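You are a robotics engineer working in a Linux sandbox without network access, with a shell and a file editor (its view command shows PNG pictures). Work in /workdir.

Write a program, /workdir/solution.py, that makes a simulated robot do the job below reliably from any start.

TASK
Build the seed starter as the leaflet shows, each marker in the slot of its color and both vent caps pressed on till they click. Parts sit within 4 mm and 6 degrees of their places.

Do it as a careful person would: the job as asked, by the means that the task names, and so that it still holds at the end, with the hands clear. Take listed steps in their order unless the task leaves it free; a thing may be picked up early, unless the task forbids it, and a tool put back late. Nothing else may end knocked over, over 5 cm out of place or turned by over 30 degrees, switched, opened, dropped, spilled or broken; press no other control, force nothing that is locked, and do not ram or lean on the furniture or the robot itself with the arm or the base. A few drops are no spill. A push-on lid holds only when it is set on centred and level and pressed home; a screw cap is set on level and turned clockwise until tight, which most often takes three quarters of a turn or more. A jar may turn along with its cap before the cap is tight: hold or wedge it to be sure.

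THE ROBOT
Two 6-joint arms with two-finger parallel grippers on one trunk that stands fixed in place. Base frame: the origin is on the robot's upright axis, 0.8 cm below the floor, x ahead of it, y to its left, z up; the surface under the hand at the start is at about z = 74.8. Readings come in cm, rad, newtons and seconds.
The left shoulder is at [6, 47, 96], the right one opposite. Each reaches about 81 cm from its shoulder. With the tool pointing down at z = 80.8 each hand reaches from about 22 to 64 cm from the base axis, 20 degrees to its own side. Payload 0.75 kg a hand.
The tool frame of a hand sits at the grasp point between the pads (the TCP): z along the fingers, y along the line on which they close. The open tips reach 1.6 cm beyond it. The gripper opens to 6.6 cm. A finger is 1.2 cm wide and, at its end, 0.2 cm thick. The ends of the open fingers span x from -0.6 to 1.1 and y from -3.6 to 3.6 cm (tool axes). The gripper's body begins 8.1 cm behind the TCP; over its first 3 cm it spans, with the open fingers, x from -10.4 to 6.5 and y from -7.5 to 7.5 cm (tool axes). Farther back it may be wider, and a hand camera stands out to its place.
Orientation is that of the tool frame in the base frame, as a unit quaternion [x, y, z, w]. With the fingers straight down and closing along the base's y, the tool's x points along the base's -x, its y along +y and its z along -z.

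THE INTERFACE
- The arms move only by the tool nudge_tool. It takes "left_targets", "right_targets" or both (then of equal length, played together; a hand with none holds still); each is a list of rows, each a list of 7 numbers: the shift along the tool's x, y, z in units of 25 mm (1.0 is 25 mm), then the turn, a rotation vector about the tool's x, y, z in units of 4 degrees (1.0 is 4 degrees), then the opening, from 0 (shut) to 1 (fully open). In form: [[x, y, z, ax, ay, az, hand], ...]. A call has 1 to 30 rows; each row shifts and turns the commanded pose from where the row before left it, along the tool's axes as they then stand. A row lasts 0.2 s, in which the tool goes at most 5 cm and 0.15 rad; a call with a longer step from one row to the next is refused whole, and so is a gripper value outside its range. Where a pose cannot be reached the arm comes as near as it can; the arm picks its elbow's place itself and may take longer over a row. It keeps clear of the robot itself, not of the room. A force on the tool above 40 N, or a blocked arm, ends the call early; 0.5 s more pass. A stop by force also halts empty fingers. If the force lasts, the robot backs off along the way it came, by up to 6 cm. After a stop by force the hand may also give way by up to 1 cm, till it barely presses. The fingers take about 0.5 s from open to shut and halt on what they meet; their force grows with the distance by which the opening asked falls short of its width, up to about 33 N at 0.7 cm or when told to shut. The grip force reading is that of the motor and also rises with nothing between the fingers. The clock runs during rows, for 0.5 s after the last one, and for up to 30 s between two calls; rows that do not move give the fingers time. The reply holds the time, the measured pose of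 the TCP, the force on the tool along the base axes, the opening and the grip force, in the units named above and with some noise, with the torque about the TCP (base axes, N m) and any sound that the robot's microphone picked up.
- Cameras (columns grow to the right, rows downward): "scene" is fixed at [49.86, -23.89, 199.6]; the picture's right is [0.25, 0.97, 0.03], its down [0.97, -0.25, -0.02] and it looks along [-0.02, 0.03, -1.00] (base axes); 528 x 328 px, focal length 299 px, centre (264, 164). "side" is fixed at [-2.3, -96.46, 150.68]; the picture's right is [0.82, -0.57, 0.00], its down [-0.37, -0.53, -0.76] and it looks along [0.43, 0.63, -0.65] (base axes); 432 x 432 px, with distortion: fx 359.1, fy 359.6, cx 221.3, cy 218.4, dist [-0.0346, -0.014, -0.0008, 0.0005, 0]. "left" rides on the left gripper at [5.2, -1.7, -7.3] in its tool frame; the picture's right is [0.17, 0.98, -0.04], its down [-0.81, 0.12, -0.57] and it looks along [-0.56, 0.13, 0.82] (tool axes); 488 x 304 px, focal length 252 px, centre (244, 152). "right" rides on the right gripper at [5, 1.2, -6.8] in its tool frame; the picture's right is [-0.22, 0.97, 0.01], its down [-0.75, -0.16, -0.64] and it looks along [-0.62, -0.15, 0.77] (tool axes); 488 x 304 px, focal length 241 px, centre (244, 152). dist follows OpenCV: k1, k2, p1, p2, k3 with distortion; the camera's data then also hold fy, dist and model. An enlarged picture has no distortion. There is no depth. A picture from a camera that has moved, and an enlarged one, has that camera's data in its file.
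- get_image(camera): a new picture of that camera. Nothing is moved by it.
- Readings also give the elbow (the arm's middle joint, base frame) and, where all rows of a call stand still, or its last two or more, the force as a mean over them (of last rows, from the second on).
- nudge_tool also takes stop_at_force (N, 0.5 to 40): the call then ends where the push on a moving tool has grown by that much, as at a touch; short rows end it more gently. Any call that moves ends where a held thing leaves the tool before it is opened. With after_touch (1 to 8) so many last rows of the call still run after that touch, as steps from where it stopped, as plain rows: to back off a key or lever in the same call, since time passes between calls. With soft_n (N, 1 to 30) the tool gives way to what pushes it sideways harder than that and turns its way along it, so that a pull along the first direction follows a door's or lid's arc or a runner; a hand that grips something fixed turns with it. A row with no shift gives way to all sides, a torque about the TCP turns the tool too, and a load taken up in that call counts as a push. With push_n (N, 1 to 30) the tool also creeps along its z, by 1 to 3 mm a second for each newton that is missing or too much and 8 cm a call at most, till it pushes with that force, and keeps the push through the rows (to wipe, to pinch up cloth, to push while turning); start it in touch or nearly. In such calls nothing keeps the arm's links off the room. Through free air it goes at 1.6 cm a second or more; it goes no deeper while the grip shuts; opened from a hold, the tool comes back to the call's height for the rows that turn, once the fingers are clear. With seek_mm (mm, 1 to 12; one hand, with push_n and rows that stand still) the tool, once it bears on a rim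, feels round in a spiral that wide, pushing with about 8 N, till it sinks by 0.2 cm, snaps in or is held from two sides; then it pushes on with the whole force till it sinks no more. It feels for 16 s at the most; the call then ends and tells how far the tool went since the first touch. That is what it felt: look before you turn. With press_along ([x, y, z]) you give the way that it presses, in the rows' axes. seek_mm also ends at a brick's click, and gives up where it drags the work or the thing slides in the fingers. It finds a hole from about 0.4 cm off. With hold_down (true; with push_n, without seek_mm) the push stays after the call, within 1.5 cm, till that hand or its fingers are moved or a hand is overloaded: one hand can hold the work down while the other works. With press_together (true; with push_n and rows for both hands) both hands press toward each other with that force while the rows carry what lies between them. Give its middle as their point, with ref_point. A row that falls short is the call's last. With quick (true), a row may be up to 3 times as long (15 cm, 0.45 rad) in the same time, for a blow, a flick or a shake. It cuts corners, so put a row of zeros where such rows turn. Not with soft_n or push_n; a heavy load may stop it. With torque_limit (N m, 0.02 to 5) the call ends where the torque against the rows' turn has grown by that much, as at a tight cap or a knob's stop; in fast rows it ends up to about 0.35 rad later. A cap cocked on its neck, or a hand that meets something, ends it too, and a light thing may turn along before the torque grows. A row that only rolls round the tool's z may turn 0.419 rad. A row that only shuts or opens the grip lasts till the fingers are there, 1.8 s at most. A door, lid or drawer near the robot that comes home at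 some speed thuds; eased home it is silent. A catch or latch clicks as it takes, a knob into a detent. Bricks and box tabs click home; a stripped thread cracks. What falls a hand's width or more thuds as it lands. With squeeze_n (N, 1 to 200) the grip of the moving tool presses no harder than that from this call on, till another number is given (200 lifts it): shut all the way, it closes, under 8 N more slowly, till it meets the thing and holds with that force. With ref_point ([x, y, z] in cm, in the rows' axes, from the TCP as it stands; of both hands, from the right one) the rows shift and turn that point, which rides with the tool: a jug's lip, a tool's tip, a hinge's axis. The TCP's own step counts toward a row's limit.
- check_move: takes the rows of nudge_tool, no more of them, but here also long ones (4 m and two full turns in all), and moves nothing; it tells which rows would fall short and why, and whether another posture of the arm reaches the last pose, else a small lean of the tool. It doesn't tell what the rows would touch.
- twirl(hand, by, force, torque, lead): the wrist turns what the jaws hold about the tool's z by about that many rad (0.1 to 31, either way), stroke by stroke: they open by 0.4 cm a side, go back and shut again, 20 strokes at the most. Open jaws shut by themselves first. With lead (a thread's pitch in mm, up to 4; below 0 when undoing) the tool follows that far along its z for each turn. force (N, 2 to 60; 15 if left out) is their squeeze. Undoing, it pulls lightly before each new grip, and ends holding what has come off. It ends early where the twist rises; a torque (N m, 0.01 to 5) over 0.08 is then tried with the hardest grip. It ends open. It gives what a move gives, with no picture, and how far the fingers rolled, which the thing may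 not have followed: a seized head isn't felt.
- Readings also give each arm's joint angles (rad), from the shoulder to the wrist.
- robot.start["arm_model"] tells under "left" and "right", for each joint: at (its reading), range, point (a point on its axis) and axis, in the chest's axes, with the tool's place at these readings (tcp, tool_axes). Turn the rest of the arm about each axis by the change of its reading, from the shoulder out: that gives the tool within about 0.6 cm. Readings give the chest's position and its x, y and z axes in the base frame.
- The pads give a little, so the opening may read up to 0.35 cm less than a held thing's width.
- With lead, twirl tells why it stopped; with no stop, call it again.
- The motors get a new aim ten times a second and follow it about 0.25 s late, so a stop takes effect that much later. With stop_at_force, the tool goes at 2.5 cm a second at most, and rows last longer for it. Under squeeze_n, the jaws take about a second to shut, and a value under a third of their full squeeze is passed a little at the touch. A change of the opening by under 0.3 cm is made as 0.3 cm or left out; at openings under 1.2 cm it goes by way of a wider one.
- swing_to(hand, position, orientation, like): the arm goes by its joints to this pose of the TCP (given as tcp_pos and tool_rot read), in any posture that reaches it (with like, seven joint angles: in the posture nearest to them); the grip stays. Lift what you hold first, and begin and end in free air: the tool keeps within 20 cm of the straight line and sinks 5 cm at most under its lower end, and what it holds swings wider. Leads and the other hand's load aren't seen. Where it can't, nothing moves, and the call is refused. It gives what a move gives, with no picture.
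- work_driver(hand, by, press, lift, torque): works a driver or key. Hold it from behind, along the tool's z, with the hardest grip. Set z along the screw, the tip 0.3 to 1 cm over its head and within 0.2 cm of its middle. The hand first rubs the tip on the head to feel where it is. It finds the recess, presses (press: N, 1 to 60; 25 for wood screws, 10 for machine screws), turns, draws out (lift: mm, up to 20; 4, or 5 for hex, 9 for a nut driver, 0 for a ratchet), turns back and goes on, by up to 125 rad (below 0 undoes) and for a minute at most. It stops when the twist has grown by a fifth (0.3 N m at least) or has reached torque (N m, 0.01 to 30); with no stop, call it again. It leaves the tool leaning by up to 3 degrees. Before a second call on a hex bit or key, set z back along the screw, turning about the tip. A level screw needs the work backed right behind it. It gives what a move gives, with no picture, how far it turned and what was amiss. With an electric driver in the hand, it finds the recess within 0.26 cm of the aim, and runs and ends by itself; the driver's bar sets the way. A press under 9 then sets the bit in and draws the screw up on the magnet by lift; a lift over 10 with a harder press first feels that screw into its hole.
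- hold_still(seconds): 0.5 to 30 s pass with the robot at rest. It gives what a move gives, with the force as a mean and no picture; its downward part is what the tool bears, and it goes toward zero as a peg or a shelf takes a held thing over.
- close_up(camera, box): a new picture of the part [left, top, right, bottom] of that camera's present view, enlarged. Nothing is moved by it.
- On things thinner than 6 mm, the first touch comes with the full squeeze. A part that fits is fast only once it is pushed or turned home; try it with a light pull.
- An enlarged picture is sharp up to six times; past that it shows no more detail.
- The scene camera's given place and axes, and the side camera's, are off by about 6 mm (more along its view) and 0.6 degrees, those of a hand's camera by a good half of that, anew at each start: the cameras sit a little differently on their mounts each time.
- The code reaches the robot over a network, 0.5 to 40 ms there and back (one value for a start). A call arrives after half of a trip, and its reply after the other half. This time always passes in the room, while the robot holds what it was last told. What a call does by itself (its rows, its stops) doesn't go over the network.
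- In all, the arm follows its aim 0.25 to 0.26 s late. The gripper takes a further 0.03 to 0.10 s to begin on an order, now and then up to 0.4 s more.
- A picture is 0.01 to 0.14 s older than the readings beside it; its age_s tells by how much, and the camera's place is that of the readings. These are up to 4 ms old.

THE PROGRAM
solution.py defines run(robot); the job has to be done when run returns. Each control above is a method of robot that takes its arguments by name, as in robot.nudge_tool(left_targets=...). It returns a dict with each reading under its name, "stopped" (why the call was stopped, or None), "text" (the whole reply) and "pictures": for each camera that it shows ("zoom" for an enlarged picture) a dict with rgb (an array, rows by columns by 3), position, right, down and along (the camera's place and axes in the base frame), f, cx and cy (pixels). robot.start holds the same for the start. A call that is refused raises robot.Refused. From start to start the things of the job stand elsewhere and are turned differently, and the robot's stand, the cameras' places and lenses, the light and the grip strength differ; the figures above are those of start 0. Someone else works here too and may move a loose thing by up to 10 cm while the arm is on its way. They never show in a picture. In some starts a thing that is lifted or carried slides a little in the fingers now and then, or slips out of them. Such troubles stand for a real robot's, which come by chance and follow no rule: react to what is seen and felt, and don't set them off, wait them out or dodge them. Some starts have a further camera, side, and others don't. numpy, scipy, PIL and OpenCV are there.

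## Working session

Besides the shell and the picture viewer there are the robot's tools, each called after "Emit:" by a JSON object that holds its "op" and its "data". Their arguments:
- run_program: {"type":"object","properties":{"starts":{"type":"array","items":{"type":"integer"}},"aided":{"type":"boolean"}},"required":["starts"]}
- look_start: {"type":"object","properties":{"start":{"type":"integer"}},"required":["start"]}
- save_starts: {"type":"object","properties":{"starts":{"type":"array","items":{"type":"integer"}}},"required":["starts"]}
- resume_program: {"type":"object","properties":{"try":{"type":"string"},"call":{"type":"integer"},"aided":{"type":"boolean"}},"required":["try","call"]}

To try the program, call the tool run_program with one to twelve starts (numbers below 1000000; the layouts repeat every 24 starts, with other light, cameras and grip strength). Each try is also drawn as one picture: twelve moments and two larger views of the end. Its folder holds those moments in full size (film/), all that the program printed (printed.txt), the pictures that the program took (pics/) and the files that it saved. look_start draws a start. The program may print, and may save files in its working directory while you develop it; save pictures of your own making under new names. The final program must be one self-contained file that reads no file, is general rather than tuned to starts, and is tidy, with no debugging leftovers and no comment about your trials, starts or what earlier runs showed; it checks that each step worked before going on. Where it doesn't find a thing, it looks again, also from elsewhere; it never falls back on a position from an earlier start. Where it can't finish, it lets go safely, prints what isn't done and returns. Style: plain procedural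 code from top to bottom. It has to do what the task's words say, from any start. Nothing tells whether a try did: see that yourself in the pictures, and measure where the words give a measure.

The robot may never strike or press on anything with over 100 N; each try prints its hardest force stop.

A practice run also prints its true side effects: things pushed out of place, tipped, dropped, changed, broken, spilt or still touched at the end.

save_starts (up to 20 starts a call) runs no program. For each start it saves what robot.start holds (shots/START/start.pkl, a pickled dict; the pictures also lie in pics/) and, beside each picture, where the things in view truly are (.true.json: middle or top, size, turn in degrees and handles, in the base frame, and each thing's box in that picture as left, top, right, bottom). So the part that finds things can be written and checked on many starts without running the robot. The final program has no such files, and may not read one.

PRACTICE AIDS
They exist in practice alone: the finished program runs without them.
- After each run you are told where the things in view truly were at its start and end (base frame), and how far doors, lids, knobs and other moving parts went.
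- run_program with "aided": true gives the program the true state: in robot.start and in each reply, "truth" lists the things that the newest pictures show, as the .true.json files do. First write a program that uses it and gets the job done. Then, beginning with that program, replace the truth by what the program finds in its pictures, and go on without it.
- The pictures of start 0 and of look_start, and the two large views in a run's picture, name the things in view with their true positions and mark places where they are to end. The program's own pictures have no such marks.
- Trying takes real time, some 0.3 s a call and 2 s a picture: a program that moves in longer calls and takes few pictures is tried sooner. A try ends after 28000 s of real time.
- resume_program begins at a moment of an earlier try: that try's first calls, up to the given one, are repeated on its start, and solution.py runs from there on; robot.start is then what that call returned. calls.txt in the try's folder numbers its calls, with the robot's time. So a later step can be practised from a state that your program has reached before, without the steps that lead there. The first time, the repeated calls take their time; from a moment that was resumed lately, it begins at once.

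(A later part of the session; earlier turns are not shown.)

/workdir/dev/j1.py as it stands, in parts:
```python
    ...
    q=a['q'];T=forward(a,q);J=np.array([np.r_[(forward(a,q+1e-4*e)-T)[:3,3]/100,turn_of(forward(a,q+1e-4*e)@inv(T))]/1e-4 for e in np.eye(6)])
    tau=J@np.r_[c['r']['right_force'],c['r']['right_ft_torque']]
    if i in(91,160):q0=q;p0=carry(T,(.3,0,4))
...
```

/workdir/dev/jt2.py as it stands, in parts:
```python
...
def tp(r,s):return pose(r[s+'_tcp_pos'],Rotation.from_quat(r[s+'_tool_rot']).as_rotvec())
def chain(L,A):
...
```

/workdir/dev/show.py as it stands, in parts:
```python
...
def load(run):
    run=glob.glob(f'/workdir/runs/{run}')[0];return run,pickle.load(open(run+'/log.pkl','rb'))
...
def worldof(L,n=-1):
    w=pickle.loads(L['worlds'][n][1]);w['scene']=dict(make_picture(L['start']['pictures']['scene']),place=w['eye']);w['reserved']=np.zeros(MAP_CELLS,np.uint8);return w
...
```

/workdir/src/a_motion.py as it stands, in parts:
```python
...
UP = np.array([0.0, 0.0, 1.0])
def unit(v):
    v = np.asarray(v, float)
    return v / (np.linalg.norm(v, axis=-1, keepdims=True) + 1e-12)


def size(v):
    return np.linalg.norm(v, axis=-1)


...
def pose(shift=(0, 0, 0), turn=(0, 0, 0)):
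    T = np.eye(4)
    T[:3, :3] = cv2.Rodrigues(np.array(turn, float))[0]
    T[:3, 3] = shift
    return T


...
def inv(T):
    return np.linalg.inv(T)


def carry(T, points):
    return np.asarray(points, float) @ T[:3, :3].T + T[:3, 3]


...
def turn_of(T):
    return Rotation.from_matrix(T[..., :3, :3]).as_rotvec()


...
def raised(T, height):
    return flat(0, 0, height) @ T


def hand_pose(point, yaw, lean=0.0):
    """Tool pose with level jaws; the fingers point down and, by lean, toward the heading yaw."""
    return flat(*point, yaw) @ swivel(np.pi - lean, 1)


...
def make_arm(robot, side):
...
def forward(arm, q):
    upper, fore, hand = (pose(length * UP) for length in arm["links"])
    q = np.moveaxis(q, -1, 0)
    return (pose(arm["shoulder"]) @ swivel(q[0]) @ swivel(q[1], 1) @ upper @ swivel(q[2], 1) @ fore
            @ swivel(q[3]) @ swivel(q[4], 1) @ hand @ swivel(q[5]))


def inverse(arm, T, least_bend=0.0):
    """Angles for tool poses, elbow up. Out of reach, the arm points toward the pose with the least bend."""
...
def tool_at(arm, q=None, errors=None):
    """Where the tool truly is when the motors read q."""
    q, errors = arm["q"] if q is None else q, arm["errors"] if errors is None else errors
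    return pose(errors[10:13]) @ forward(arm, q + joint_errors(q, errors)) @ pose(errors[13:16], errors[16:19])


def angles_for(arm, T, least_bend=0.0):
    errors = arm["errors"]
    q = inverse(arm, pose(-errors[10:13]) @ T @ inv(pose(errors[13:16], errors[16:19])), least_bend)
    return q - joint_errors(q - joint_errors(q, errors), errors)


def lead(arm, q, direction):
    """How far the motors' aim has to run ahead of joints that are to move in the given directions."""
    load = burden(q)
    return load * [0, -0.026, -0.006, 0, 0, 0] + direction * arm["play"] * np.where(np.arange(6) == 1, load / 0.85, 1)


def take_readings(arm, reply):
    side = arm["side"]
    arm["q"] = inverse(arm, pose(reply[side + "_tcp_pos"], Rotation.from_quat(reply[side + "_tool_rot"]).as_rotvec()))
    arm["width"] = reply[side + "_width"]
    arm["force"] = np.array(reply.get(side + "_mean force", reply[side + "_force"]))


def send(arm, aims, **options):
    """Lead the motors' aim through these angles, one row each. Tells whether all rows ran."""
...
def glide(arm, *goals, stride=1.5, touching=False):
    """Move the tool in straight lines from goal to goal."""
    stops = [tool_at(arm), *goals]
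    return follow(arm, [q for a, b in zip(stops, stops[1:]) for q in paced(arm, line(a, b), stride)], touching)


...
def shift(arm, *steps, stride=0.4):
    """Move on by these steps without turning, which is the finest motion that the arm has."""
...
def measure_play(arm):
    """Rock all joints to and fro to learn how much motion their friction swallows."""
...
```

```bash
cd /workdir && python3 dev/show.py 028_1 181 183 178 187 && cat dev/show.py | head -50
```

```text
"""show.py RUN fit... : draws the fits (prior green, result magenta, screens cyan); 'p12' is a plain picture"""
from dims import *
def load(run):
    run=glob.glob(f'/workdir/runs/{run}')[0];return run,pickle.load(open(run+'/log.pkl','rb'))
def picof(run,L,i,**k):
    d=dict(list(L['log'][i-1]['r']['pictures'].values())[0])
    ids=[j+1 for j,c in enumerate(L['log']) if c.get('r',{}).get('pictures')]
    fs=sorted((f for f in glob.glob(run+'/pics/*.png') if not os.path.basename(f).startswith('000')),key=lambda f:int(os.path.basename(f).split('_')[0]))
    d['rgb']=np.array(Image.open(fs[ids.index(i)]).convert('RGB'));return dict(make_picture(d),**k)
def picsof(run,L,f):return [picof(run,L,p['id'],place=p['place'],screens=p['screens']) for p in f['pics']]
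def paintfit(p,shape,T0,T1,k=1):
    im=cv2.resize(p['rgb'].astype(np.uint8),None,fx=k,fy=k,interpolation=cv2.INTER_CUBIC)
    for s in p['screens']:cv2.polylines(im,[np.int32(((s[1]+.5)*k).clip(-3000,3000))],True,(0,255,255),1)
    for T,c,sp in((T0,(255,255,0),9),(T1,(255,0,255),3)):
        for q in trace(p,shape,T,sp/k)[1]:
            u,v=((q+.5)*k-.5).round().astype(int);im[v:v+1+(sp>5),u:u+1+(sp>5)]=c
    return im
def sheet(ims,cols=3,out='/workdir/pics/a.png'):
    h,w=np.max([i.shape[:2] for i in ims],0);cols=min(cols,len(ims));S=np.zeros((h*-(-len(ims)//cols),w*cols,3),np.uint8)
    for n,i in enumerate(ims):S[n//cols*h:,n%cols*w:][:i.shape[0],:i.shape[1]]=i
    Image.fromarray(S).save(out)
def worldof(L,n=-1):
    w=pickle.loads(L['worlds'][n][1]);w['scene']=dict(make_picture(L['start']['pictures']['scene']),place=w['eye']);w['reserved']=np.zeros(MAP_CELLS,np.uint8);return w
if __name__=='__main__':
    ims=[]
    for a in sys.argv[1:]:
        if '_' in a:run,L=load(a.replace('_','_start'));continue
        if a[0]=='p':new=[picof(run,L,int(a[1:]))['rgb'].astype(np.uint8)]
        else:
            f=L['fits'][int(a.rstrip('zw'))];ps=picsof(run,L,f);ps=ps[-1:] if a[-1]=='z' else ps[:1] if a[-1]=='w' else ps
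            new=[paintfit(p,f['shape'],f['T'],f['r']['pose']) for p in ps]
        for im in new:ims.append(cv2.putText(im,a,(3,14),0,.5,(255,0,0),1))
    sheet(ims)
```

View /workdir/pics/a.png

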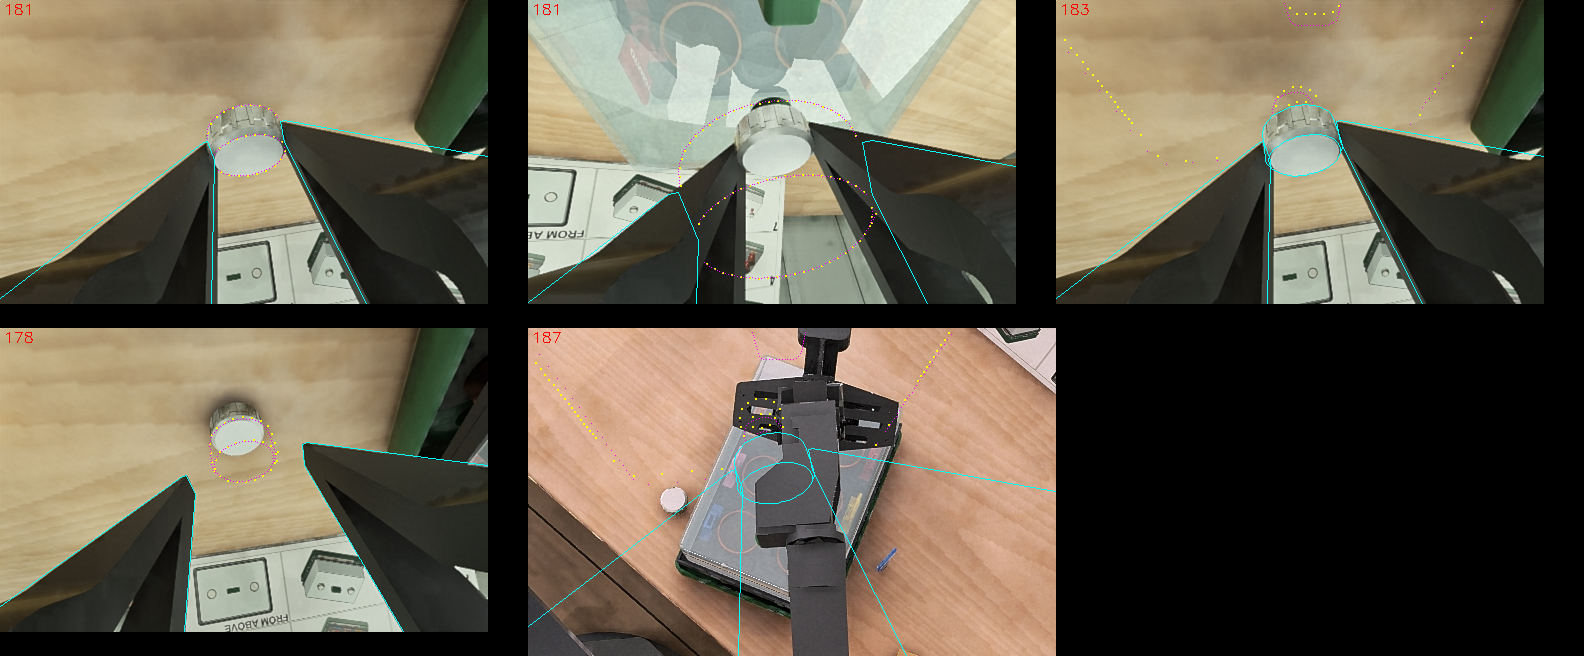

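```bash
cd /workdir && ls runs/028_start1/pics | head -8; ls runs/028_start1/pics | wc -l; ls runs/027_start1/pics | head -8; python3 - <<'E'
import pickle
L=pickle.load(open('runs/028_start1/log.pkl','rb'))
print(len([1 for c in L['log'] if c.get('r',{}).get('pictures')]))
print([ (i,c['name'],list(c['r']['pictures'])) for i,c in enumerate(L['log'][:14])])
E
grep -n "TEXT" runs/028_start1/trace.txt | cut -c1-170 | tail -30
```

```text
1004_right.json
1004_right.png
1006_right.json
1006_right.png
1007_zoom.json
1007_zoom.png
1008_zoom.json
1008_zoom.png
604
000_left.json
000_left.png
000_right.json
000_right.png
000_scene.json
000_scene.png
000_side.json
000_side.png
301
[(0, 'close_up', ['zoom']), (1, 'close_up', ['zoom']), (2, 'close_up', ['zoom']), (3, 'close_up', ['zoom']), (4, 'close_up', ['zoom']), (5, 'close_up', ['zoom']), (6, 'close_up', ['zoom']), (7, 'close_up', ['zoom']), (8, 'nudge_tool', []), (9, 'get_image', ['right']), (10, 'nudge_tool', []), (11, 'nudge_tool', []), (12, 'get_image', ['right']), (13, 'nudge_tool', [])]
289:404   TEXT the right : [-0.19, -0.09, -0.34]
385:598   TEXT the right : [0.01, 0.07, -0.81] | stop 3 (right hand): it sank; the commanded pose is now the measured one
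387:599   TEXT the right : [0.21, -0.04, -0.44]
399:610   TEXT the right : [0.13, -0.21, -0.12]
410:622   TEXT stop 5 (right hand): the force on the tool passed its limit at 41 N (the readings are from after the stop); the commanded pose is now the measured one
417:631   TEXT stop 2 (right hand): the force on the tool passed its limit at 40 N (the readings are from after the stop); the commanded pose is now the measured one
424:640   TEXT stop 3 (right hand): the force on the tool passed its limit at 46 N (the readings are from after the stop); the commanded pose is now the measured one
431:649   TEXT stop 3 (right hand): the force on the tool passed its limit at 42 N (the readings are from after the stop); the commanded pose is now the measured one
438:658   TEXT stop 4 (right hand): the force on the tool passed its limit at 40 N (the readings are from after the stop); the commanded pose is now the measured one
445:667   TEXT stop 4 (right hand): the force on the tool passed its limit at 40 N (the readings are from after the stop); the commanded pose is now the measured one
449:671   TEXT stop 19 (right hand): the force on the tool passed its limit at 45 N (the readings are from after the stop); the commanded pose is now the measured one
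451:672   TEXT stop 1 (right hand): the force on the tool changed by as much as was asked; the commanded pose now lies on the row's line, as far along as the tool got
465:703   TEXT the left : [0.02, -0.04, -0.01]
475:714   TEXT the left : [0.22, -0.2, -0.06]
483:724   TEXT the left : [0.03, 0.02, -0.04]
492:734   TEXT the left : [-0.13, 0.1, -0.07]
500:744   TEXT the left : [0.18, 0.04, -0.61] | stop 3 (left hand): it sank; the commanded pose is now the measured one
514:757   TEXT heard: snap
518:760   TEXT heard: pop
536:785   TEXT the right : [-0.02, 0.05, -0.09]
544:795   TEXT the right : [0.04, 0.22, -0.04]
552:805   TEXT the right : [-0.1, -0.08, -0.08]
560:815   TEXT the right : [0.04, 0.19, -0.06]
568:825   TEXT the right : [-0.1, -0.03, -0.08]
576:835   TEXT the right : [0.05, 0.22, -0.06]
584:845   TEXT the right : [-0.07, -0.05, -0.08]
592:855   TEXT the right : [-0.09, -0.13, -0.06]
597:863   TEXT stop 4 (right hand): the force on the tool passed its limit at 41 N (the readings are from after the stop); the commanded pose is now the measured one
```

```bash
cd /workdir && ls runs/028_start1/pics | sort -n | head -6; sed -i "s/    d\['rgb'\]=np.array(Image.open(fs\[ids.index(i)\])/    d['rgb']=np.array(Image.open(fs[ids.index(i)-len(ids)])/" dev/show.py && python3 dev/show.py 028_1 181 183 178 187 177; sed -n '375,420p;500,530p' runs/028_start1/trace.txt | cut -c1-130 | sed -E 's/(-?)0\.([0-9])/\1.\2/g; s/ +/ /g'
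```

```text
442_zoom.json
442_zoom.png
443_zoom.json
443_zoom.png
444_zoom.json
444_zoom.png
582 fit#258 spot .68 54 [0. .05 -.18] [0. -0. 0.]
586 picked width 2.79
588 fit#259 inspect_load .61 46 [-.02 -0. .02] [-1. 1.6 0.]
588 fit#260 inspect_load .84 62 [-.29 -.19 .07] [-1.7 18.5 .4]
593 fit#261 inspect_load .58 152 [0. -0. -0.] [.1 -.3 -0.]
593 fit#263 seat_from_hand .95 105 [.21 .16 .47] [-.4 -.2 -.2]
593 fit#264 seat_from_hand .00 0 [0. -0. -0.] [-0. -0. -0.]
595 near [-.39 -.01 -.46] [-.02 .01 -0.]
596 close [-.01 .05 -.02]
597 bite [.3 -.03 .92] miss [.22 .31 .37] [-5. -8. 7.]
598 TEXT the right : [.01, .07, -.81] | stop 3 (right hand): it sank; the commanded pose is now the measured one
598 felt [.25 .43 .35 .01 -.02 0.] [-0. -1. 8.]
599 TEXT the right : [.21, -.04, -.44]
599 felt [.7 .72 -.1 .04 -.05 .01] [-1. -1. 9.]
600 fit#265 inspect_load .44 32 [-.1 -.05 .02] [-1.5 2.5 0.]
600 fit#266 inspect_load .47 27 [-.29 -.22 .27] [-1.7 17.4 0.]
600 seated [.6 .66 -.07 .02 -0. .01]
605 fit#267 inspect_load .47 122 [-.02 -.01 .05] [-.2 .6 0.]
605 fit#268 inspect_load .51 127 [-.06 -.02 -.03] [-6.4 10. .2]
605 fit#269 seat_from_hand .97 97 [-.29 .19 .08] [.2 .1 0.]
605 fit#270 seat_from_hand .00 0 [0. 0. 0.] [-0. 0. -0.]
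607 near [.12 -.02 .1] [.01 0. 0.]
608 close [-.28 -.42 -.27]
609 bite [-.07 -.49 .4] miss [.42 -.25 -.15] [-5. -8. 6.]
610 TEXT the right : [.13, -.21, -.12]
610 felt [.67 -.28 .47 .03 -.01 -.01] [-1. 1. 10.]
615 fit#271 inspect_load .45 117 [-0. 0. 0.] [-0. .3 0.]
615 fit#272 inspect_load .56 141 [-.04 -.01 -.09] [-6. 9.3 .4]
615 fit#273 seat_from_hand .97 100 [0. .06 .06] [.1 .1 .5]
615 fit#274 seat_from_hand .00 0 [-0. -0. 0.] [-0. -0. -0.]
618 fit#275 inspect_load .86 160 [-.01 -.01 .04] [-0. -.1 0.]
618 fit#277 seat_from_hand 1.00 59 [-.02 -.13 -.02] [-.1 .1 -.1]
618 fit#278 seat_from_hand .62 38 [0. .06 0.] [0. 0. -0.]
620 near [.23 -.12 1.55] [.02 -.02 0.]
621 close [.43 -.21 2.7]
622 TEXT stop 5 (right hand): the force on the tool passed its limit at 41 N (the readings are from after the stop); the command
622 bite [.41 -.25 3.94] miss [.42 .26 3.4] [-1. -3. 3.]
627 fit#279 inspect_load .75 160 [-0. 0. 0.] [-0. 0. 0.]
627 fit#281 seat_from_hand .93 62 [.17 .19 -.04] [-.2 0. -.5]
627 fit#282 seat_from_hand .69 20 [.02 .08 0.] [0. -0. -0.]
629 near [.23 -.16 1.59] [.02 -.02 0.]
630 close [.48 -.18 2.84]
631 TEXT stop 2 (right hand): the force on the tool passed its limit at 40 N (the readings are from after the stop); the command
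631 bite [.34 -.31 3.9] miss [.45 .17 3.35] [-2. -2. 4.]
636 fit#283 inspect_load .79 179 [-0. -0. .01] [-.1 .1 0.]
636 fit#285 seat_from_hand .96 72 [-.05 -.01 -.04] [0. 0. -.1]
744 TEXT the left : [.18, .04, -.61] | stop 3 (left hand): it sank; the commanded pose is now the measured one
744 felt [.14 -.69 -.11 -.05 -.01 0.] [-1. 1. 7.]
745 fit#327 inspect_load .46 21 [-.01 .03 .02] [1.1 .4 -0.]
745 seated [.13 -.64 -.06 -.03 0. 0.]
750 fit#329 inspect_load .44 72 [-.02 .03 .01] [-.1 .3 0.]
750 fit#330 inspect_load .40 64 [-.06 .2 .09] [1.1 .5 .8]
750 fit#331 seat_from_hand .91 62 [.07 -.19 -.03] [-0. -.1 -.5]
750 fit#332 seat_from_hand 1.00 61 [-.01 -0. 0.] [-0. -0. 0.]
752 near [-.01 .1 -.14] [.01 -0. -0.]
753 close [-.1 .08 -.08]
754 bite [.17 -.02 .24] miss [.01 -.25 -.31] [-8. 7. 2.]
755 down [.1 -.08 .09 -0. -.01 .01] [10. -12. -2.]
756 fit#333 inspect_load .48 22 [-0. .01 .02] [0. .1 -0.]
756 seated [.08 -.05 .1 -0. -0. 0.]
757 TEXT heard: snap
757 pressed [.13 .01 -.14 .01 .01 .01] [-4. 5. 16.]
758 pressed [.16 .05 -.15 .01 .01 .02] [-1. 2. 22.]
759 pressed [.19 .08 -.16 .01 .02 .02] [-2. 3. 30.]
760 TEXT heard: pop
764 fit#335 place .58 100 [.21 .05 -.13] [2.4 1.2 -0.]
764 place ok
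764 PICK cap right [53. -18.] lean .25 w 3.04 to 0
767 fit#336 spot .63 33 [.18 .14 -.12] [0. 0. -0.]
770 fit#337 spot .62 40 [0. .01 -.07] [-0. 0. 0.]
772 picked width 2.82
774 fit#338 inspect_load .67 37 [.02 .02 .01] [-.5 1.1 -0.]
774 fit#339 inspect_load .66 37 [.19 .14 -.14] [5.3 -2.9 .3]
777 fit#340 inspect_load .54 94 [.07 .02 -.01] [3.2 -5.3 -0.]
777 fit#342 seat_from_hand .88 120 [.35 .35 .2] [.4 -.2 1.2]
777 fit#343 seat_from_hand .95 42 [-0. 0. 0.] [0. 0. 0.]
780 fit#344 inspect_load .57 114 [.01 -0. -.04] [-.1 .7 0.]
```

View /workdir/pics/a.png

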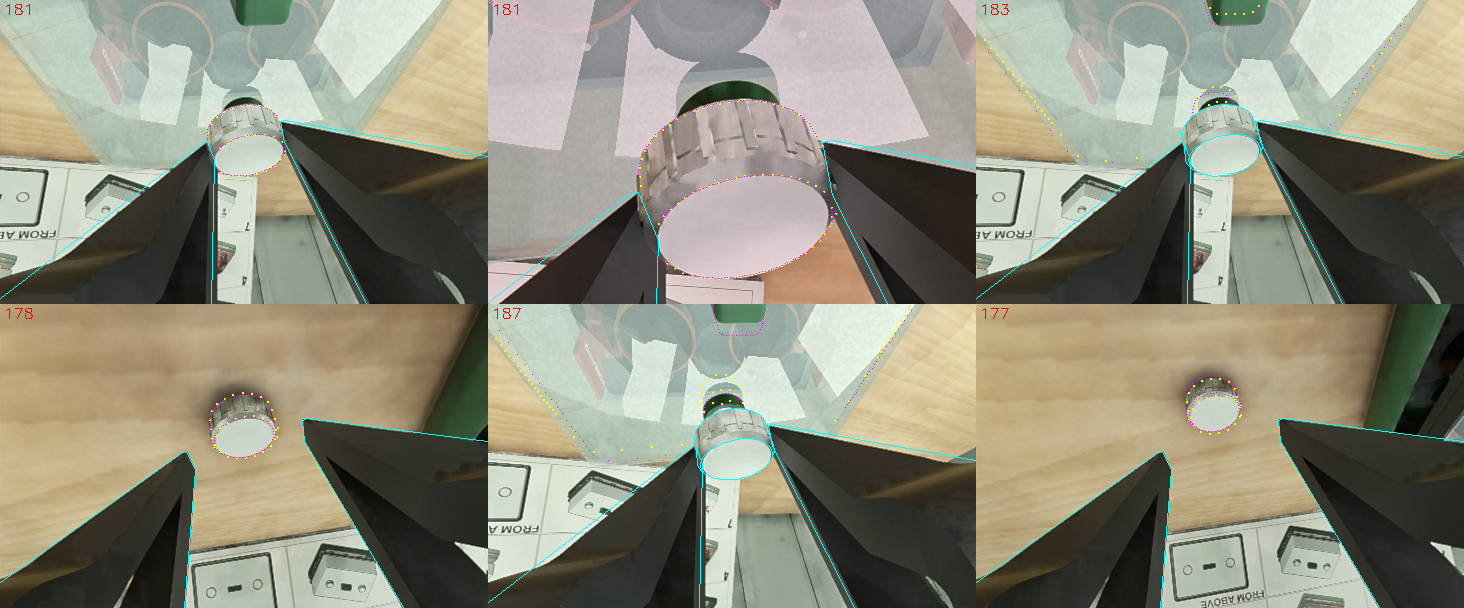

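```bash
cd /workdir && cat dev/jt2.py; ls dev; python3 - <<'E'
import sys;sys.path.insert(0,'dev')
from show import *
np.set_printoptions(precision=1,suppress=True,linewidth=200)
run,L=load('028_start1');w=worldof(L,0)
for rng in (range(750,763),range(18,34)):
  last=None
  for i in rng:
    c=L['log'][i]
    if 'aim' not in c: continue
    arm=w['arms'][int('right_targets' in c['kw'])]
    lag=(c['aim']-c['q']-lead(arm,c['q'],0))*1000
    print(i+1,len(c['kw'][arm['side']+'_targets']),'daim',(c['aim']-last['aim'])*1000 if last else '', 'dq',(c['q']-last['q'])*1000 if last else c['q'],'lag',lag,c['r'][arm['side']+'_force'])
    last=c
  print(arm['play']*1000)
E
```

```text
"""lags (aim - q) per call, aim chained from the last sync"""
from show import *
def tp(r,s):return pose(r[s+'_tcp_pos'],Rotation.from_quat(r[s+'_tool_rot']).as_rotvec())
def chain(L,A):
    aim={s:tp(L['start'],s) for s in A};out={}
    for i,c in enumerate(L['log'],1):
        if c['name']!='nudge_tool':continue
        s='left' if 'left_targets' in c['kw'] else 'right';a=A[s];T=tp(c['r'],s);a0=inverse(a,aim[s])
        for r in c['kw'][s+'_targets']:aim[s]=aim[s]@pose(2.5*np.array(r[:3]),np.radians(4*np.array(r[3:6])))
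        q=inverse(a,T)
        if c['r']['stopped'] or 'push_n' in c['kw']:aim[s]=forward(a,q+lead(a,q,0))
        out[i]=(s,inverse(a,aim[s]),q,a0,len(c['kw'][s+'_targets']),c['r']['clock'])
    return out
if __name__=='__main__':
    run,L=load(sys.argv[1].replace('_','_start'));w=worldof(L);A={a['side']:a for a in w['arms']};o=chain(L,A)
    for s in A:print(s,(1000*A[s]['play']).round(1))
    for i in map(int,sys.argv[2:]):
        for j in range(i-2,i+2):
            s,aim,q,a0,n,t=o[j];print(j,n,'daim',(1000*(aim-a0)).round().astype(int),'lag',(1000*(aim-q-lead(A[s],q,0))).round().astype(int),q[:5].round(1) if j==i else '')
M.pkl
V.pkl
an1.py
an10.py
an11.py
an12.py
an2.py
an3.py
an4.py
an5.py
an6.py
an7.py
an8.py
an9.py
base0.py
cal_005_start0.pkl
cal_005_start3.pkl
cal_005_start7.pkl
dims.py
ed.py
exp2.py
exp3.py
exp4.py
exp5.py
exp6.py
exp7.py
exp_cal.py
fit0.py
j1.py
j2.py
j3.py
j4.py
j5.py
j6.py
j7.py
j8.py
j9.py
jt.py
jt2.py
kin0.py
m2.py
m3.py
m_finger.py
m_parts.py
mos.py
p1.py
s1.py
s2.py
s3.py
s4.py
show.py
sv24.pkl
sv25.pkl
sv26.pkl
sv27.pkl
sv28.pkl
sv29.pkl
sv30.pkl
sv31.pkl
sv32.pkl
sv33.pkl
sv34.pkl
sv35.pkl
sv36.pkl
sv37.pkl
sv38.pkl
sv39.pkl
sv40.pkl
sv41.pkl
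sv42.pkl
sv43.pkl
sv44.pkl
sv45.pkl
sv46.pkl
sv47.pkl
tr.py
vis0.py
751 4 daim  dq [-0.8  0.9  0.9  0.1  0.7 -0.2] lag [ -9.   16.1 -17.4   8.6   8.3  -2.9] [-8.0, 7.9, -0.3]
752 4 daim [ 18.4  20.4 -17.2  -3.4  -3.8  -3.8] dq [  3.   22.4 -30.7   7.1   7.2   0.2] lag [ 6.4 14.3 -3.9 -1.9 -2.6 -6.9] [-5.7, 4.2, 1.2]
753 4 daim [  2.7  19.6 -20.8  -2.3   1.6   6. ] dq [  3.5  18.6 -17.2   0.1   1.3  -1.1] lag [ 5.6 15.5 -7.5 -4.3 -2.4  0.2] [-9.1, 7.9, -0.2]
754 8 daim [  0.4  24.2 -15.5   0.6  -8.7  -0.7] dq [  0.4  26.9 -28.1  -2.2  -1.4   3.6] lag [ 5.6 13.   5.2 -1.5 -9.7 -4.1] [-8.1, 7.3, 1.6]
755 4 daim [  3.3 -34.2  39.4  -2.8 -31.4   0. ] dq [  0.8  -5.2  24.6   8.6 -24.5 -12. ] lag [  8.2 -16.   19.9 -12.9 -16.6   7.9] [10.2, -11.5, -1.7]
757 7 daim [ -7.7  68.2  16.9 -11.   36.5  -2.8] dq [  3.3   4.4  -3.  -13.3   5.5   6. ] lag [ -2.9  47.8  39.9 -10.5  14.5  -0.9] [-3.8, 5.1, 15.8]
758 7 daim [  2.9  21.7   6.2 -15.8  16.6   1.6] dq [ 1.9 -0.1 -0.1 -6.2  1.7 -3.1] lag [ -1.9  69.7  46.2 -20.2  29.5   3.8] [-0.6, 1.7, 22.0]
759 7 daim [  1.9  18.3  13.7 -12.6  12.2  -2.7] dq [ 1.1  1.4 -3.6 -3.1  6.   0.6] lag [ -1.1  86.7  63.5 -29.7  35.7   0.5] [-1.8, 3.2, 29.7]
760 3 daim [  1.1 -86.7 -63.5  29.7 -35.7  -0.5] dq [  0.5   0.7 -12.1   3.4  11.8   3.4] lag [ -0.5  -0.6  12.1  -3.4 -11.8  -3.4] [-7.6, 8.0, 0.5]
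761 4 daim [0. 0. 0. 0. 0. 0.] dq [-0.5 -0.8 -1.2  1.6 -0.2 -0.8] lag [  0.1   0.1  13.3  -5.  -11.6  -2.6] [-8.1, 8.1, 0.2]
762 6 daim [ -13.2 -155.1  120.6   10.4   27.2   -9.2] dq [  -8.1 -136.9  107.7    9.4   28.1   -6.4] lag [ -5.1 -19.2  26.2  -4.1 -12.5  -5.4] [9.1, -8.6, -2.0]
[ 6.9 18.   8.1  2.   2.   5. ]
20 26 daim  dq [ 1.   1.1  0.7 -0.2  1.   0.6] lag [  2.4  21.  -23.7  -4.    1.    4.3] [-3.8, -6.0, 1.8]
23 8 daim [ -46.4  102.1 -191.    50.4   73.5  -84.1] dq [ -38.7  106.9 -201.2   42.6   60.3  -83.5] lag [ -5.3  17.  -13.5   3.8  14.2   3.6] [3.4, 4.6, 1.7]
24 5 daim [ 14.9  28.  -42.8   3.1  11.6   0. ] dq [  4.5  20.  -34.2   4.4  22.2  -0. ] lag [  5.1  25.1 -22.    2.5   3.7   3.6] [-10.2, -13.4, -0.3]
25 6 daim [  4.4  46.3 -72.7   1.1  34.   -2.9] dq [   4.4   67.3 -111.4    1.2   44.8    1.8] lag [ 5.1  4.5 16.6  2.4 -7.2 -1.1] [-8.8, -13.8, 0.0]
26 8 daim [  2.   12.3   4.   -2.5 -15.6   5.8] dq [  2.9   6.9  -0.5   0.5 -16.    0.6] lag [ 4.2 10.  21.1 -0.7 -6.8  4.1] [-1.8, -3.8, 1.5]
27 2 daim [ -4.2 -10.  -21.1   0.7   6.8  -4.1] dq [  0.4   2.5 -10.4   1.2   9.4   2.4] lag [-0.4 -2.5 10.4 -1.2 -9.4 -2.4] [-2.8, -4.3, -0.3]
28 6 daim [  0.  -35.4 -35.5   7.9  52.8 -14.1] dq [  0.  -20.9 -49.6   8.7  55.1 -12.3] lag [ -0.4 -17.   24.5  -2.  -11.7  -4.2] [-4.8, -5.9, -3.0]
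29 11 daim [  27.1 -125.4  322.   -38.7 -149.7   74.4] dq [  23.3 -146.9  338.6  -38.  -161.4   70.4] lag [ 3.4  3.5  7.8 -2.7 -0.1 -0.2] [-2.2, -1.5, 1.7]
32 8 daim [ -47.7   85.9 -152.6   34.7   52.4  -65.7] dq [ -37.5   87.3 -155.1   28.8   58.9  -70.5] lag [-6.9  2.7 10.4  3.1 -6.6  4.6] [-3.5, -5.8, 1.1]
33 4 daim [ 14.9  27.9 -42.7   3.1  11.6   2.8] dq [  3.3  31.6 -32.7   4.6  10.6   3.1] lag [ 4.7 -0.8  0.4  1.6 -5.6  4.3] [-9.4, -13.6, 0.2]
34 6 daim [   4.2   62.1 -136.4    4.9   77.3  -10.8] dq [   1.4   50.9 -110.1    9.5   53.9   -3.1] lag [  7.5  10.7 -25.8  -2.9  17.9  -3.3] [-9.3, -13.6, 0.0]
[ 5.3 14.3  4.   2.   2.   5. ]
```

```bash
cd /workdir && cat > dev/k1.py <<'E'
"""infer the true joint targets from the wrench"""
from jt2 import *
def jac(a,q):
    T=forward(a,q);Ts=forward(a,q+1e-5*np.eye(6))
    return np.c_[(Ts[:,:3,3]-T[:3,3])/100,turn_of(Ts@inv(T))]/1e-5   # row per joint
def tau(a,r,s):
    q=inverse(a,tp(r,s));w=np.r_[r.get(s+'_mean force',r[s+'_force']),r[s+'_ft_torque']]
    return jac(a,q)@w
if __name__=='__main__':
    run,L=load(sys.argv[1].replace('_','_start'));w=worldof(L);A={a['side']:a for a in w['arms']};o=chain(L,A)
    print([k for k in L['log'][int(sys.argv[2])-1]['r']])
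    for j in range(int(sys.argv[2]),int(sys.argv[3])):
        if j in o:
            s,aim,q,a0,n,t=o[j];r=L['log'][j-1]['r']
            print(j,s[0],n,'SYNC' if 'push_n' in L['log'][j-1]['kw'] or r['stopped'] else '','daim',(1000*(aim-a0)).round().astype(int),'lag',(1000*(aim-q)).round().astype(int),'tau/K',(1000*tau(A[s],r,s)/[43,265,227,10.35,78.4,10.35]).round().astype(int),q[1:3].round(1))
E
cd dev; python3 k1.py 027_2 1 14 | sed -E 's/ +/ /g'; python3 k1.py 027_2 62 110 | sed -E 's/ +/ /g' | tail -n +2
```

```text
['stopped', 'text', 'clock', 'left_tcp_pos', 'left_tool_rot', 'left_force', 'left_ft_torque', 'left_width', 'left_finger_force', 'left_joint angles', 'left_elbow', 'right_tcp_pos', 'right_tool_rot', 'right_force', 'right_ft_torque', 'right_width', 'right_finger_force', 'right_joint angles', 'right_elbow', "left joints allow a turn about the tool's z of", 'chest position', 'chest axes', 'pictures']
1 l 5 daim [40 40 40 40 40 40] lag [4 9 7 5 5 8] tau/K [-1 -3 -4 -8 -1 -4] [0.5 1.2]
2 l 6 daim [-80 -80 -80 -80 -80 -80] lag [ -3 -17 -7 -3 -5 -5] tau/K [ 1 7 5 15 0 9] [0.5 1.2]
3 l 6 daim [80 80 80 80 80 80] lag [ 3 11 3 5 4 5] tau/K [ -4 -5 -5 -11 -2 -8] [0.5 1.2]
4 r 5 daim [40 40 40 40 40 40] lag [ 7 8 7 -1 3 8] tau/K [ 0 -3 -3 -4 -1 -12] [0.4 1.1]
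5 r 6 daim [-80 -80 -80 -80 -80 -80] lag [ -3 -14 -9 -5 -5 -5] tau/K [ 0 5 6 10 6 8] [0.3 1.1]
6 r 6 daim [80 80 80 80 80 80] lag [ 6 5 10 0 -1 3] tau/K [ 3 -3 -4 3 -3 -9] [0.4 1.1]
7 l 17 daim [-709 -701 641 -42 -101 866] lag [ 8 -1 -1 -17 3 21] tau/K [ 3 -1 -8 11 -12 -9] [-0.2 1.9]
8 r 17 daim [ 493 -551 718 -41 -324 -1083] lag [ 3 -3 2 8 4 -9] tau/K [ -6 -1 -9 -11 -12 11] [-0.2 1.9]
81 r 19 daim [-664 974 -570 42 -529 -336] lag [-7 6 10 -9 -4 2] tau/K [ 4 -5 -5 16 -4 8] [0.8 1.3]
83 r 5 daim [ 0 61 -25 -5 -51 12] lag [-8 5 -4 -9 -3 9] tau/K [ 5 2 12 1 22 -1] [0.9 1.3]
85 r 4 daim [ 11 43 -11 5 -32 0] lag [ 4 6 -4 -9 -8 8] tau/K [10 4 12 -4 22 -5] [0.9 1.3]
86 r 4 daim [0 0 0 0 0 0] lag [ 1 5 -2 -6 -10 5] tau/K [-2 2 11 -3 20 -8] [0.9 1.3]
87 r 10 daim [ 23 -61 80 30 -18 -209] lag [ 8 -21 9 -8 -4 -7] tau/K [-18 2 -10 7 -20 21] [0.9 1.4]
88 r 2 daim [ 0 35 0 0 -10 0] lag [ 6 13 8 -3 -13 -11] tau/K [-20 -11 -3 6 8 18] [0.9 1.4]
89 r 2 daim [ -7 -20 -3 -7 7 16] lag [-1 -6 4 -9 -6 3] tau/K [-1 -3 -1 14 1 1] [0.9 1.4]
90 r 4 daim [0 0 0 0 0 0] lag [ -1 -7 6 -5 -12 3] tau/K [-2 2 4 -8 5 -3] [0.9 1.4]
91 r 7 daim [ -9 -111 16 -10 99 8] lag [ -6 -20 11 -11 -3 8] tau/K [ 3 1 -10 19 -21 8] [0.8 1.4]
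92 r 17 daim [ 651 -919 513 -50 536 517] lag [ 3 -2 2 6 5 2] tau/K [ -5 -1 -8 -20 -13 -11] [-0.2 1.9]
104 r 17 daim [-455 863 -351 -245 -852 527] lag [-6 5 14 -2 -8 8] tau/K [ 4 -5 -5 -7 -4 -4] [0.7 1.5]
106 r 5 daim [-11 71 -48 0 -45 -5] lag [-5 5 -4 -4 -9 -1] tau/K [ 3 1 9 18 15 6] [0.8 1.5]
108 r 4 daim [ -6 47 -23 0 -28 0] lag [ -8 5 1 -2 -16 -2] tau/K [ 1 1 10 15 16 2] [0.8 1.5]
109 r 4 daim [0 0 0 0 0 0] lag [-7 6 0 -3 -5 0] tau/K [ 4 0 5 14 9 6] [0.8 1.5]
```

```bash
cd /workdir && for f in dev/exp[4-7].py; do echo "== $f"; tail -n 22 $f | cut -c1-170; done; ls runs | head -40 | tr '\n' ' '
```

```text
== dev/exp4.py
            size=np.array([488,304])/k;lo=np.clip([u,v]-size/2,0,[488,304]-size)
            robot.close_up(camera=s,box=[*map(float,lo),*map(float,lo+size)])
    send(arms['right'],joint_path(arms['right'],hand_pose((36,-40,100),0.2)))
    view('right',(49.6,-38.1,Z+2.7),0,.75,2,3,[1.6])      # leg
    view('right',(38.8,-33.9,Z+.6),0,.6,2,8,[2.5])      # cap
    view('right',(38.8,-33.9,Z+.6),0,0,2,5,[2.5])
    view('right',(27.5,-47.6,Z+3.5),0,.3,1.5,5,[1.5])      # marker
    view('right',(27.5,-47.6,Z+3.5),0,.6,4,4,[1.5],yaw=-2.3)
    view('right',(27.4,-34.6,Z+2.5),0,.5,3,6,[1.5],yaw=-1.57)
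    view('right',(49.4,-56.4,Z+8),0,.6,3,5,[1.5])      # dome
    view('right',(49.4,-56.4,Z+8),0,-.3,0,14,[1.5])
    view('right',(47.3,-49.9,Z+8),0,.5,2,5,[3])
    view('right',(49.4,-56.4,Z+4),0,.85,17,8,[1.2],yaw=0.3)
    send(arms['right'],joint_path(arms['right'],hand_pose((36,-40,100),0.2)));park('right')
    send(arms['left'],joint_path(arms['left'],hand_pose((36,30,100),-.4)))
    view('left',(43.5,18.4,Z+3.2),0,.8,5,3,[1.5])
    view('left',(43.5,18.4,Z+6.2),0,0,2,4,[1.5])
    view('left',(66.4,16.3,Z+1),0,.4,8,8,[2,4])
    view('left',(59.6,19.1,Z+1),0,.7,2,5,[2,4])
    view('left',(59.6,19.1,Z+1),0,0,2,5,[2,4])
    view('left',(59.6,19.1,Z+1),0,-.4,-2,6,[2,4],yaw=-1.95)
    view('left',(59.6,19.1,Z+1),0,.4,2,6,[2,4],yaw=-1.95)
== dev/exp5.py
    swing(arms['left'],hand_pose((6,22,102),-np.pi/2))
    a=arms['right'];c=robot.start['pictures']['scene']
    def zoom(P,k):
        size=np.array([528,328])/k;lo=proj(c,P)-size/2
        robot.close_up(camera='scene',box=[*map(float,lo),*map(float,lo+size)]);robot.note('tool',a['read'])
    for roll in(0,np.pi/2,-np.pi/2):
        T=hand_pose((52,-12,112),1.2,np.pi/2)@flat(0,0,0,roll)
        swing(a,T);send(a,[T]*3);zoom(carry(a['read'],(0,0,-11)),3.2);zoom(carry(a['read'],(0,0,-3)),8)
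    swing(a,hand_pose((66,-30,90),.28,.4))
    for x,y,yaw,lean in((64,-36,.18,.3),(42,-40,.19,0)):
        a['opening']=0
        send(a,joint_path(a,hand_pose((x,y,92),yaw,lean)))
        for z in(80,78,77,76.5,76,75.5,75,74,73):
            T=hand_pose((x,y,z),yaw,lean)
            r=send(a,joint_path(a,T,least=3)+[T]*3)
            print(z,a['read'][:3,3],a['force'],((inverse(a,T)-a['q'])*1000).round(),r['stopped'])
            if r['stopped']:break
        for d in((0,.5,0),(0,1,0),(0,2,0),(0,0,0),(0,-1,0),(0,0,0),(1,0,0),(2,0,0),(0,0,0),(-1,0,0)):
            U=pose(d)@T
            r=send(a,joint_path(a,U,least=3)+[U]*3)
            print(d,a['read'][:3,3],a['force'],((inverse(a,U)-a['q'])*1000).round(),r['stopped'])
        send(a,joint_path(a,hand_pose((x,y,92),yaw,lean)))
== dev/exp6.py

def run(robot):
    arms={s:make_arm(robot,s) for s in('left','right')}
    swing(arms['left'],hand_pose((6,22,102),-np.pi/2))
    a=arms['right'];T=hand_pose((42,-12,90),.77,0);swing(a,T);qc=inverse(a,T)
    for j,lead,step in((0,.012,.0007),(1,.03,.0007),(2,.025,.0007),(3,.01,.001),(4,.01,.001)):
        e=np.eye(6)[j];qc=qc+lead*e;send(a,joint_path(a,forward(a,qc),least=3))
        for i in range(20):
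            qc=qc+step*e;send(a,[forward(a,qc)]);robot.note('ramp',j,qc,a['q'])
        for i in range(2):
            send(a,[forward(a,qc)]*4);robot.note('ramp',j,qc,a['q'])
        qc=qc-e*(.005,.013,.008,.002,.002)[j]
== dev/exp7.py

def run(robot):
    arms={s:make_arm(robot,s) for s in('left','right')}
    swing(arms['left'],hand_pose((6,22,102),-np.pi/2))
    a=arms['right'];T=hand_pose((40,-10,88),.5,0.1);swing(a,T)
    def peck(G,tag):
        side=pose((-.7,.7,0))
        send(a,[raised(G,1.5),side@raised(G,3),side@raised(G,3),raised(G,3),raised(G,2),raised(G,1),raised(G,.5),raised(G,.2),G])
        robot.note(tag,G,a['read'])
    for i in range(6): peck(T,'same')
    for k,tag in enumerate('xyz'):
        for i in range(18): peck(pose(np.eye(3)[k]*.017*i)@T,tag)
    for k,tag in enumerate(('rx','ry')):
        for i in range(24): peck(pose(T[:3,3],np.eye(3)[k]*.001*i)@pose(-T[:3,3])@T,tag)
003_start0 004_start0 005_start0 005_start3 005_start7 007_start0 007_start7 008_start0 009_start0 009_start3 009_start7 010_start24 010_start25 010_start26 010_start27 010_start28 010_start29 010_start30 010_start31 010_start32 010_start33 010_start34 010_start35 011_start36 011_start37 011_start38 011_start39 011_start40 011_start41 011_start42 011_start43 011_start44 011_start45 011_start46 011_start47 012_start0 013_start0 014_start0 014_start3 015_start0 
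```

```bash
cd /workdir && ls runs | tail -n +40 | tr '\n' ' '; cd dev; python3 - <<'E'
from show import *
for run in glob.glob('/workdir/runs/01[2-9]*')+glob.glob('/workdir/runs/02[0-2]*'):
    try:L=pickle.load(open(run+'/log.pkl','rb'))
    except: continue
    N=L.get('notes',[])
    tags={n[0] if isinstance(n[0],str) else n[1] if isinstance(n[1],str) else n[1][0] for n in N}
    print(run[-11:],len(N),tags)
    if 'rx' in tags or 'ramp' in tags: print(type(N[0]),[type(x) for x in N[0]])
E
```

```text
015_start0 015_start3 016_start0 016_start3 017_start0 018_start0 019_start0 020_start0 020_start1 020_start2 021_start1 021_start2 022_start1 023_start0 024_start1 024_start2 024_start6 024_start8 025_start1 025_start2 025_start6 026_start1 026_start2 026_start6 027_start1 027_start2 027_start6 028_start1 /015_start0 108 {'same', 'x', 'rx', 'y', 'z', 'ry'}
<class 'tuple'> [<class 'int'>, <class 'str'>, <class 'numpy.ndarray'>, <class 'numpy.ndarray'>]
/014_start3 110 {'ramp'}
<class 'tuple'> [<class 'int'>, <class 'str'>, <class 'int'>, <class 'numpy.ndarray'>, <class 'numpy.ndarray'>]
/016_start3 0 set()
/017_start0 0 set()
/014_start0 110 {'ramp'}
<class 'tuple'> [<class 'int'>, <class 'str'>, <class 'int'>, <class 'numpy.ndarray'>, <class 'numpy.ndarray'>]
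/012_start0 0 set()
/016_start0 0 set()
/015_start3 108 {'same', 'x', 'rx', 'y', 'z', 'ry'}
<class 'tuple'> [<class 'int'>, <class 'str'>, <class 'numpy.ndarray'>, <class 'numpy.ndarray'>]
/013_start0 6 {'tool'}
/020_start1 0 set()
/020_start2 0 set()
/020_start0 0 set()
```

```bash
cd /workdir/dev; python3 - <<'E'
from show import *
np.set_printoptions(linewidth=220)
L=pickle.load(open('/workdir/runs/014_start0/log.pkl','rb'));N=L['notes']
for j in range(5):
    S=[n for n in N if n[2]==j];qc=np.array([n[3] for n in S]);q=np.array([n[4] for n in S])
    print(j,'own',((q-q[0])[:,j]*1000).round().astype(int))
    o=np.argmax(np.where(np.arange(6)==j,0,abs(q-q[0]).max(0)));print('   other',o,((q-q[0])[:,o]*1000).round().astype(int))
L=pickle.load(open('/workdir/runs/015_start0/log.pkl','rb'));N=L['notes']
for tag,k in (('same',0),('x',0),('y',1),('z',2),('rx',3),('ry',4)):
    S=[n for n in N if n[1]==tag];R=np.array([n[3] for n in S]);d=np.c_[(R-R[0])[:,:3,3]*100,turn_of(R@inv(R[0]))*1000]
    print(tag,d[:,k].round().astype(int),'others sd',d.std(0).round(1))
E
```

```text
0 own [ 0  0  0  2  2  4  4  4  7 10 10  9 12 12 13 13 14 14 14 14 14 14]
   other 4 [ 0  0  0 -3 -3 -3 -3 -3 -3  3  3  3  0  0  0 -1 -1 -1 -1 -1 -1 -1]
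1 own [ 0  0  5  6  9 10 10 10  9  9  9 10 10 10 13 14 14 14 14 16 16 16]
   other 4 [ 0  0  8 11 11 11 11 11  3  3  3  1  1 -1  4  3  3  3  3  3  2  2]
2 own [ 0  0  3  5  5  5  9  9 13 14 13 13 13 13 14 14 18 23 24 22 22 22]
   other 4 [ 0  0 -3 -2 -2 -2 -3 -3 -7 -4 -1 -1 -1 -1 -2 -2 -7 -8 -1  3  3  3]
3 own [ 0  0  0  0  0  0  0  8  8  8  8  8  7  7  7 13 15 15 17 17 17 17]
   other 2 [ 0  0  0  0  0  0  0 -3 -3 -4 -4 -4 -3 -3 -3 -4 -3 -3 -3 -3 -3 -3]
4 own [ 0 -5 -5 -5 -7 -7 -7 -4  5  5  5  5  5  4  4  4  5 13 12 12 12 12]
   other 2 [0 2 2 2 4 4 4 4 3 3 3 3 3 6 6 5 2 4 3 3 3 3]
same [ 0 13  7 14  1 14] others sd [5.9 1.6 3.9 0.3 0.9 0.9]
x [ 0  4  2  5 12  4  7  6 14 10 17 18 17 20 23 25 29 29] others sd [ 9.   4.7 11.9  0.2  0.6  0.4]
y [ 0 -1  4 -1  4  9  6  1 12 11 11 11 18 13  8 27 21 31] others sd [ 3.8  9.  10.9  0.6  0.2  0. ]
z [  0 -20  -5  -7  -8 -11  -8  -5  -8  -8  -4  -3  -5  -7  -6  -3 -10 -16] others sd [3.3 2.8 4.6 0.7 0.9 0.4]
rx [ 0  0  0  0  0  0  0  6  6  7  7  7  7  7 13 13 13 13 15 15 15 18 19 19] others sd [6.8 4.9 3.4 6.4 0.9 1.2]
ry [ 0  0  0  0  0  0  4  2  2  2  2  8  8  8  8  8 10 15 13 13 13 20 18 19] others sd [ 6.1  4.8 14.2  0.9  6.5  1. ]
```

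```bash
cd /workdir && cp solution.py /tmp/keep.py && cat src/a_motion.py > solution.py && cat >> solution.py <<'E'
def aims_for(arm, path):
    at, direction, aims = path[0], np.zeros(6), []
    for q in [*path[1:], *path[1:]]:
        moving = abs(q - at) > 0.0015
        direction, at = np.where(moving, np.sign(q - at), direction), np.where(moving, q, at)
        aims.append(q + lead(arm, q, direction))
    return aims[len(path) - 1:]

def run(robot):
    A = [make_arm(robot, s) for s in ("left", "right")]
    a = A[1]; measure_play(a)
    glide(A[0], hand_pose((25, 22, 102), -np.pi / 2), hand_pose((6, 22, 102), -np.pi / 2), stride=4)
    foot = np.array([0, 0, 5.5])
    for n, (r, h, yaw, lean, z) in enumerate(((45, .7, .7, .2, 86), (58, .6, .6, .2, 86), (62, .7, 1.3, .4, 86), (52, .8, -.6, .2, 86), (56, .9, .9, .3, 80), (55, .5, .5, 0, 89))):
        G = hand_pose((6 + r * np.cos(h), -47 + r * np.sin(h), z + 8 * (z < 85)), yaw, lean)
        reach = carry(G, -a["links"][2] * UP) - a["shoulder"]; out = unit(reach * [1, 1, 0]); tan = np.cross(UP, out)
        slant = out * max(0, reach[2]) / size(reach[:2]) - UP
        for v, (s, aside, way) in enumerate((
            (slant, out + tan, [(0, 0), (.6, 0), (1.2, .3), (1.5, .5), (1.5, .5), (1.2, .25), (.8, 0), (.4, 0), (0, 0)]),
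            (slant, out + tan, [(0, 0), (.5, .1), (.9, .25), (.9, .25), (.7, 0), (.35, 0), (0, 0)]),
            (-UP, tan - out * .5, [(0, 0), (.6, 0), (1.2, .3), (1.5, .5), (1.5, .5), (1.2, .25), (.8, 0), (.4, 0), (0, 0)]),
            (slant, out + tan, [(0, 0), (.6, .2), (1.2, .4), (1.2, .4), (.8, .27), (.4, .13), (0, 0)]))):
            glide(a, raised(G, 5), raised(G, 1), stride=3)
            aims = aims_for(a, [angles_for(a, pose(-hh * s - o * aside) @ G) for hh, o in way])
            for i in range(7):
                send(a, aims + aims[-1:])
                miss = carry(tool_at(a), foot) - carry(G, foot); rot = turn_of(tool_at(a) @ inv(G))
                shift(a, .35 * s, stride=.4)
                m2 = carry(tool_at(a), foot) - carry(G, foot) - .35 * s
                robot.notes.append((n, v, i, np.array([out, tan, UP]) @ miss, np.array([out, tan, UP]) @ m2, s @ out, rot, a["q"]))
                a["aim"] = inverse(a, pose(miss) @ forward(a, a["aim"]))
E
cat src/z_log.py >> solution.py; cp solution.py dev/exp8.py
cat > dev/k2.py <<'E'
from show import *
for run in sorted(glob.glob('/workdir/runs/%s*'%sys.argv[1])):
    N=pickle.load(open(run+'/log.pkl','rb'))['notes']
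    for v in sorted({x[1] for x in N}):
        out=[]
        for n in sorted({x[0] for x in N}):
            S=[x for x in N if x[0]==n and x[1]==v];k=S[0][5]
            m,b=[np.array([x[j] for x in S]) for j in (3,4)]
            for u in (m,b):u[:,0]+=k*u[:,2]
            f=lambda u:'/'.join('%d'%round(100*x) for x in u)
            out.append(f(np.sqrt((m[2:]**2).mean(0)))+' b'+f((b-m)[1:,:2].mean(0))+'~'+f((b-m)[1:,:2].std(0)))
        print(run[-3:],v,' | '.join(out))
E
```

```text
(no output)
```

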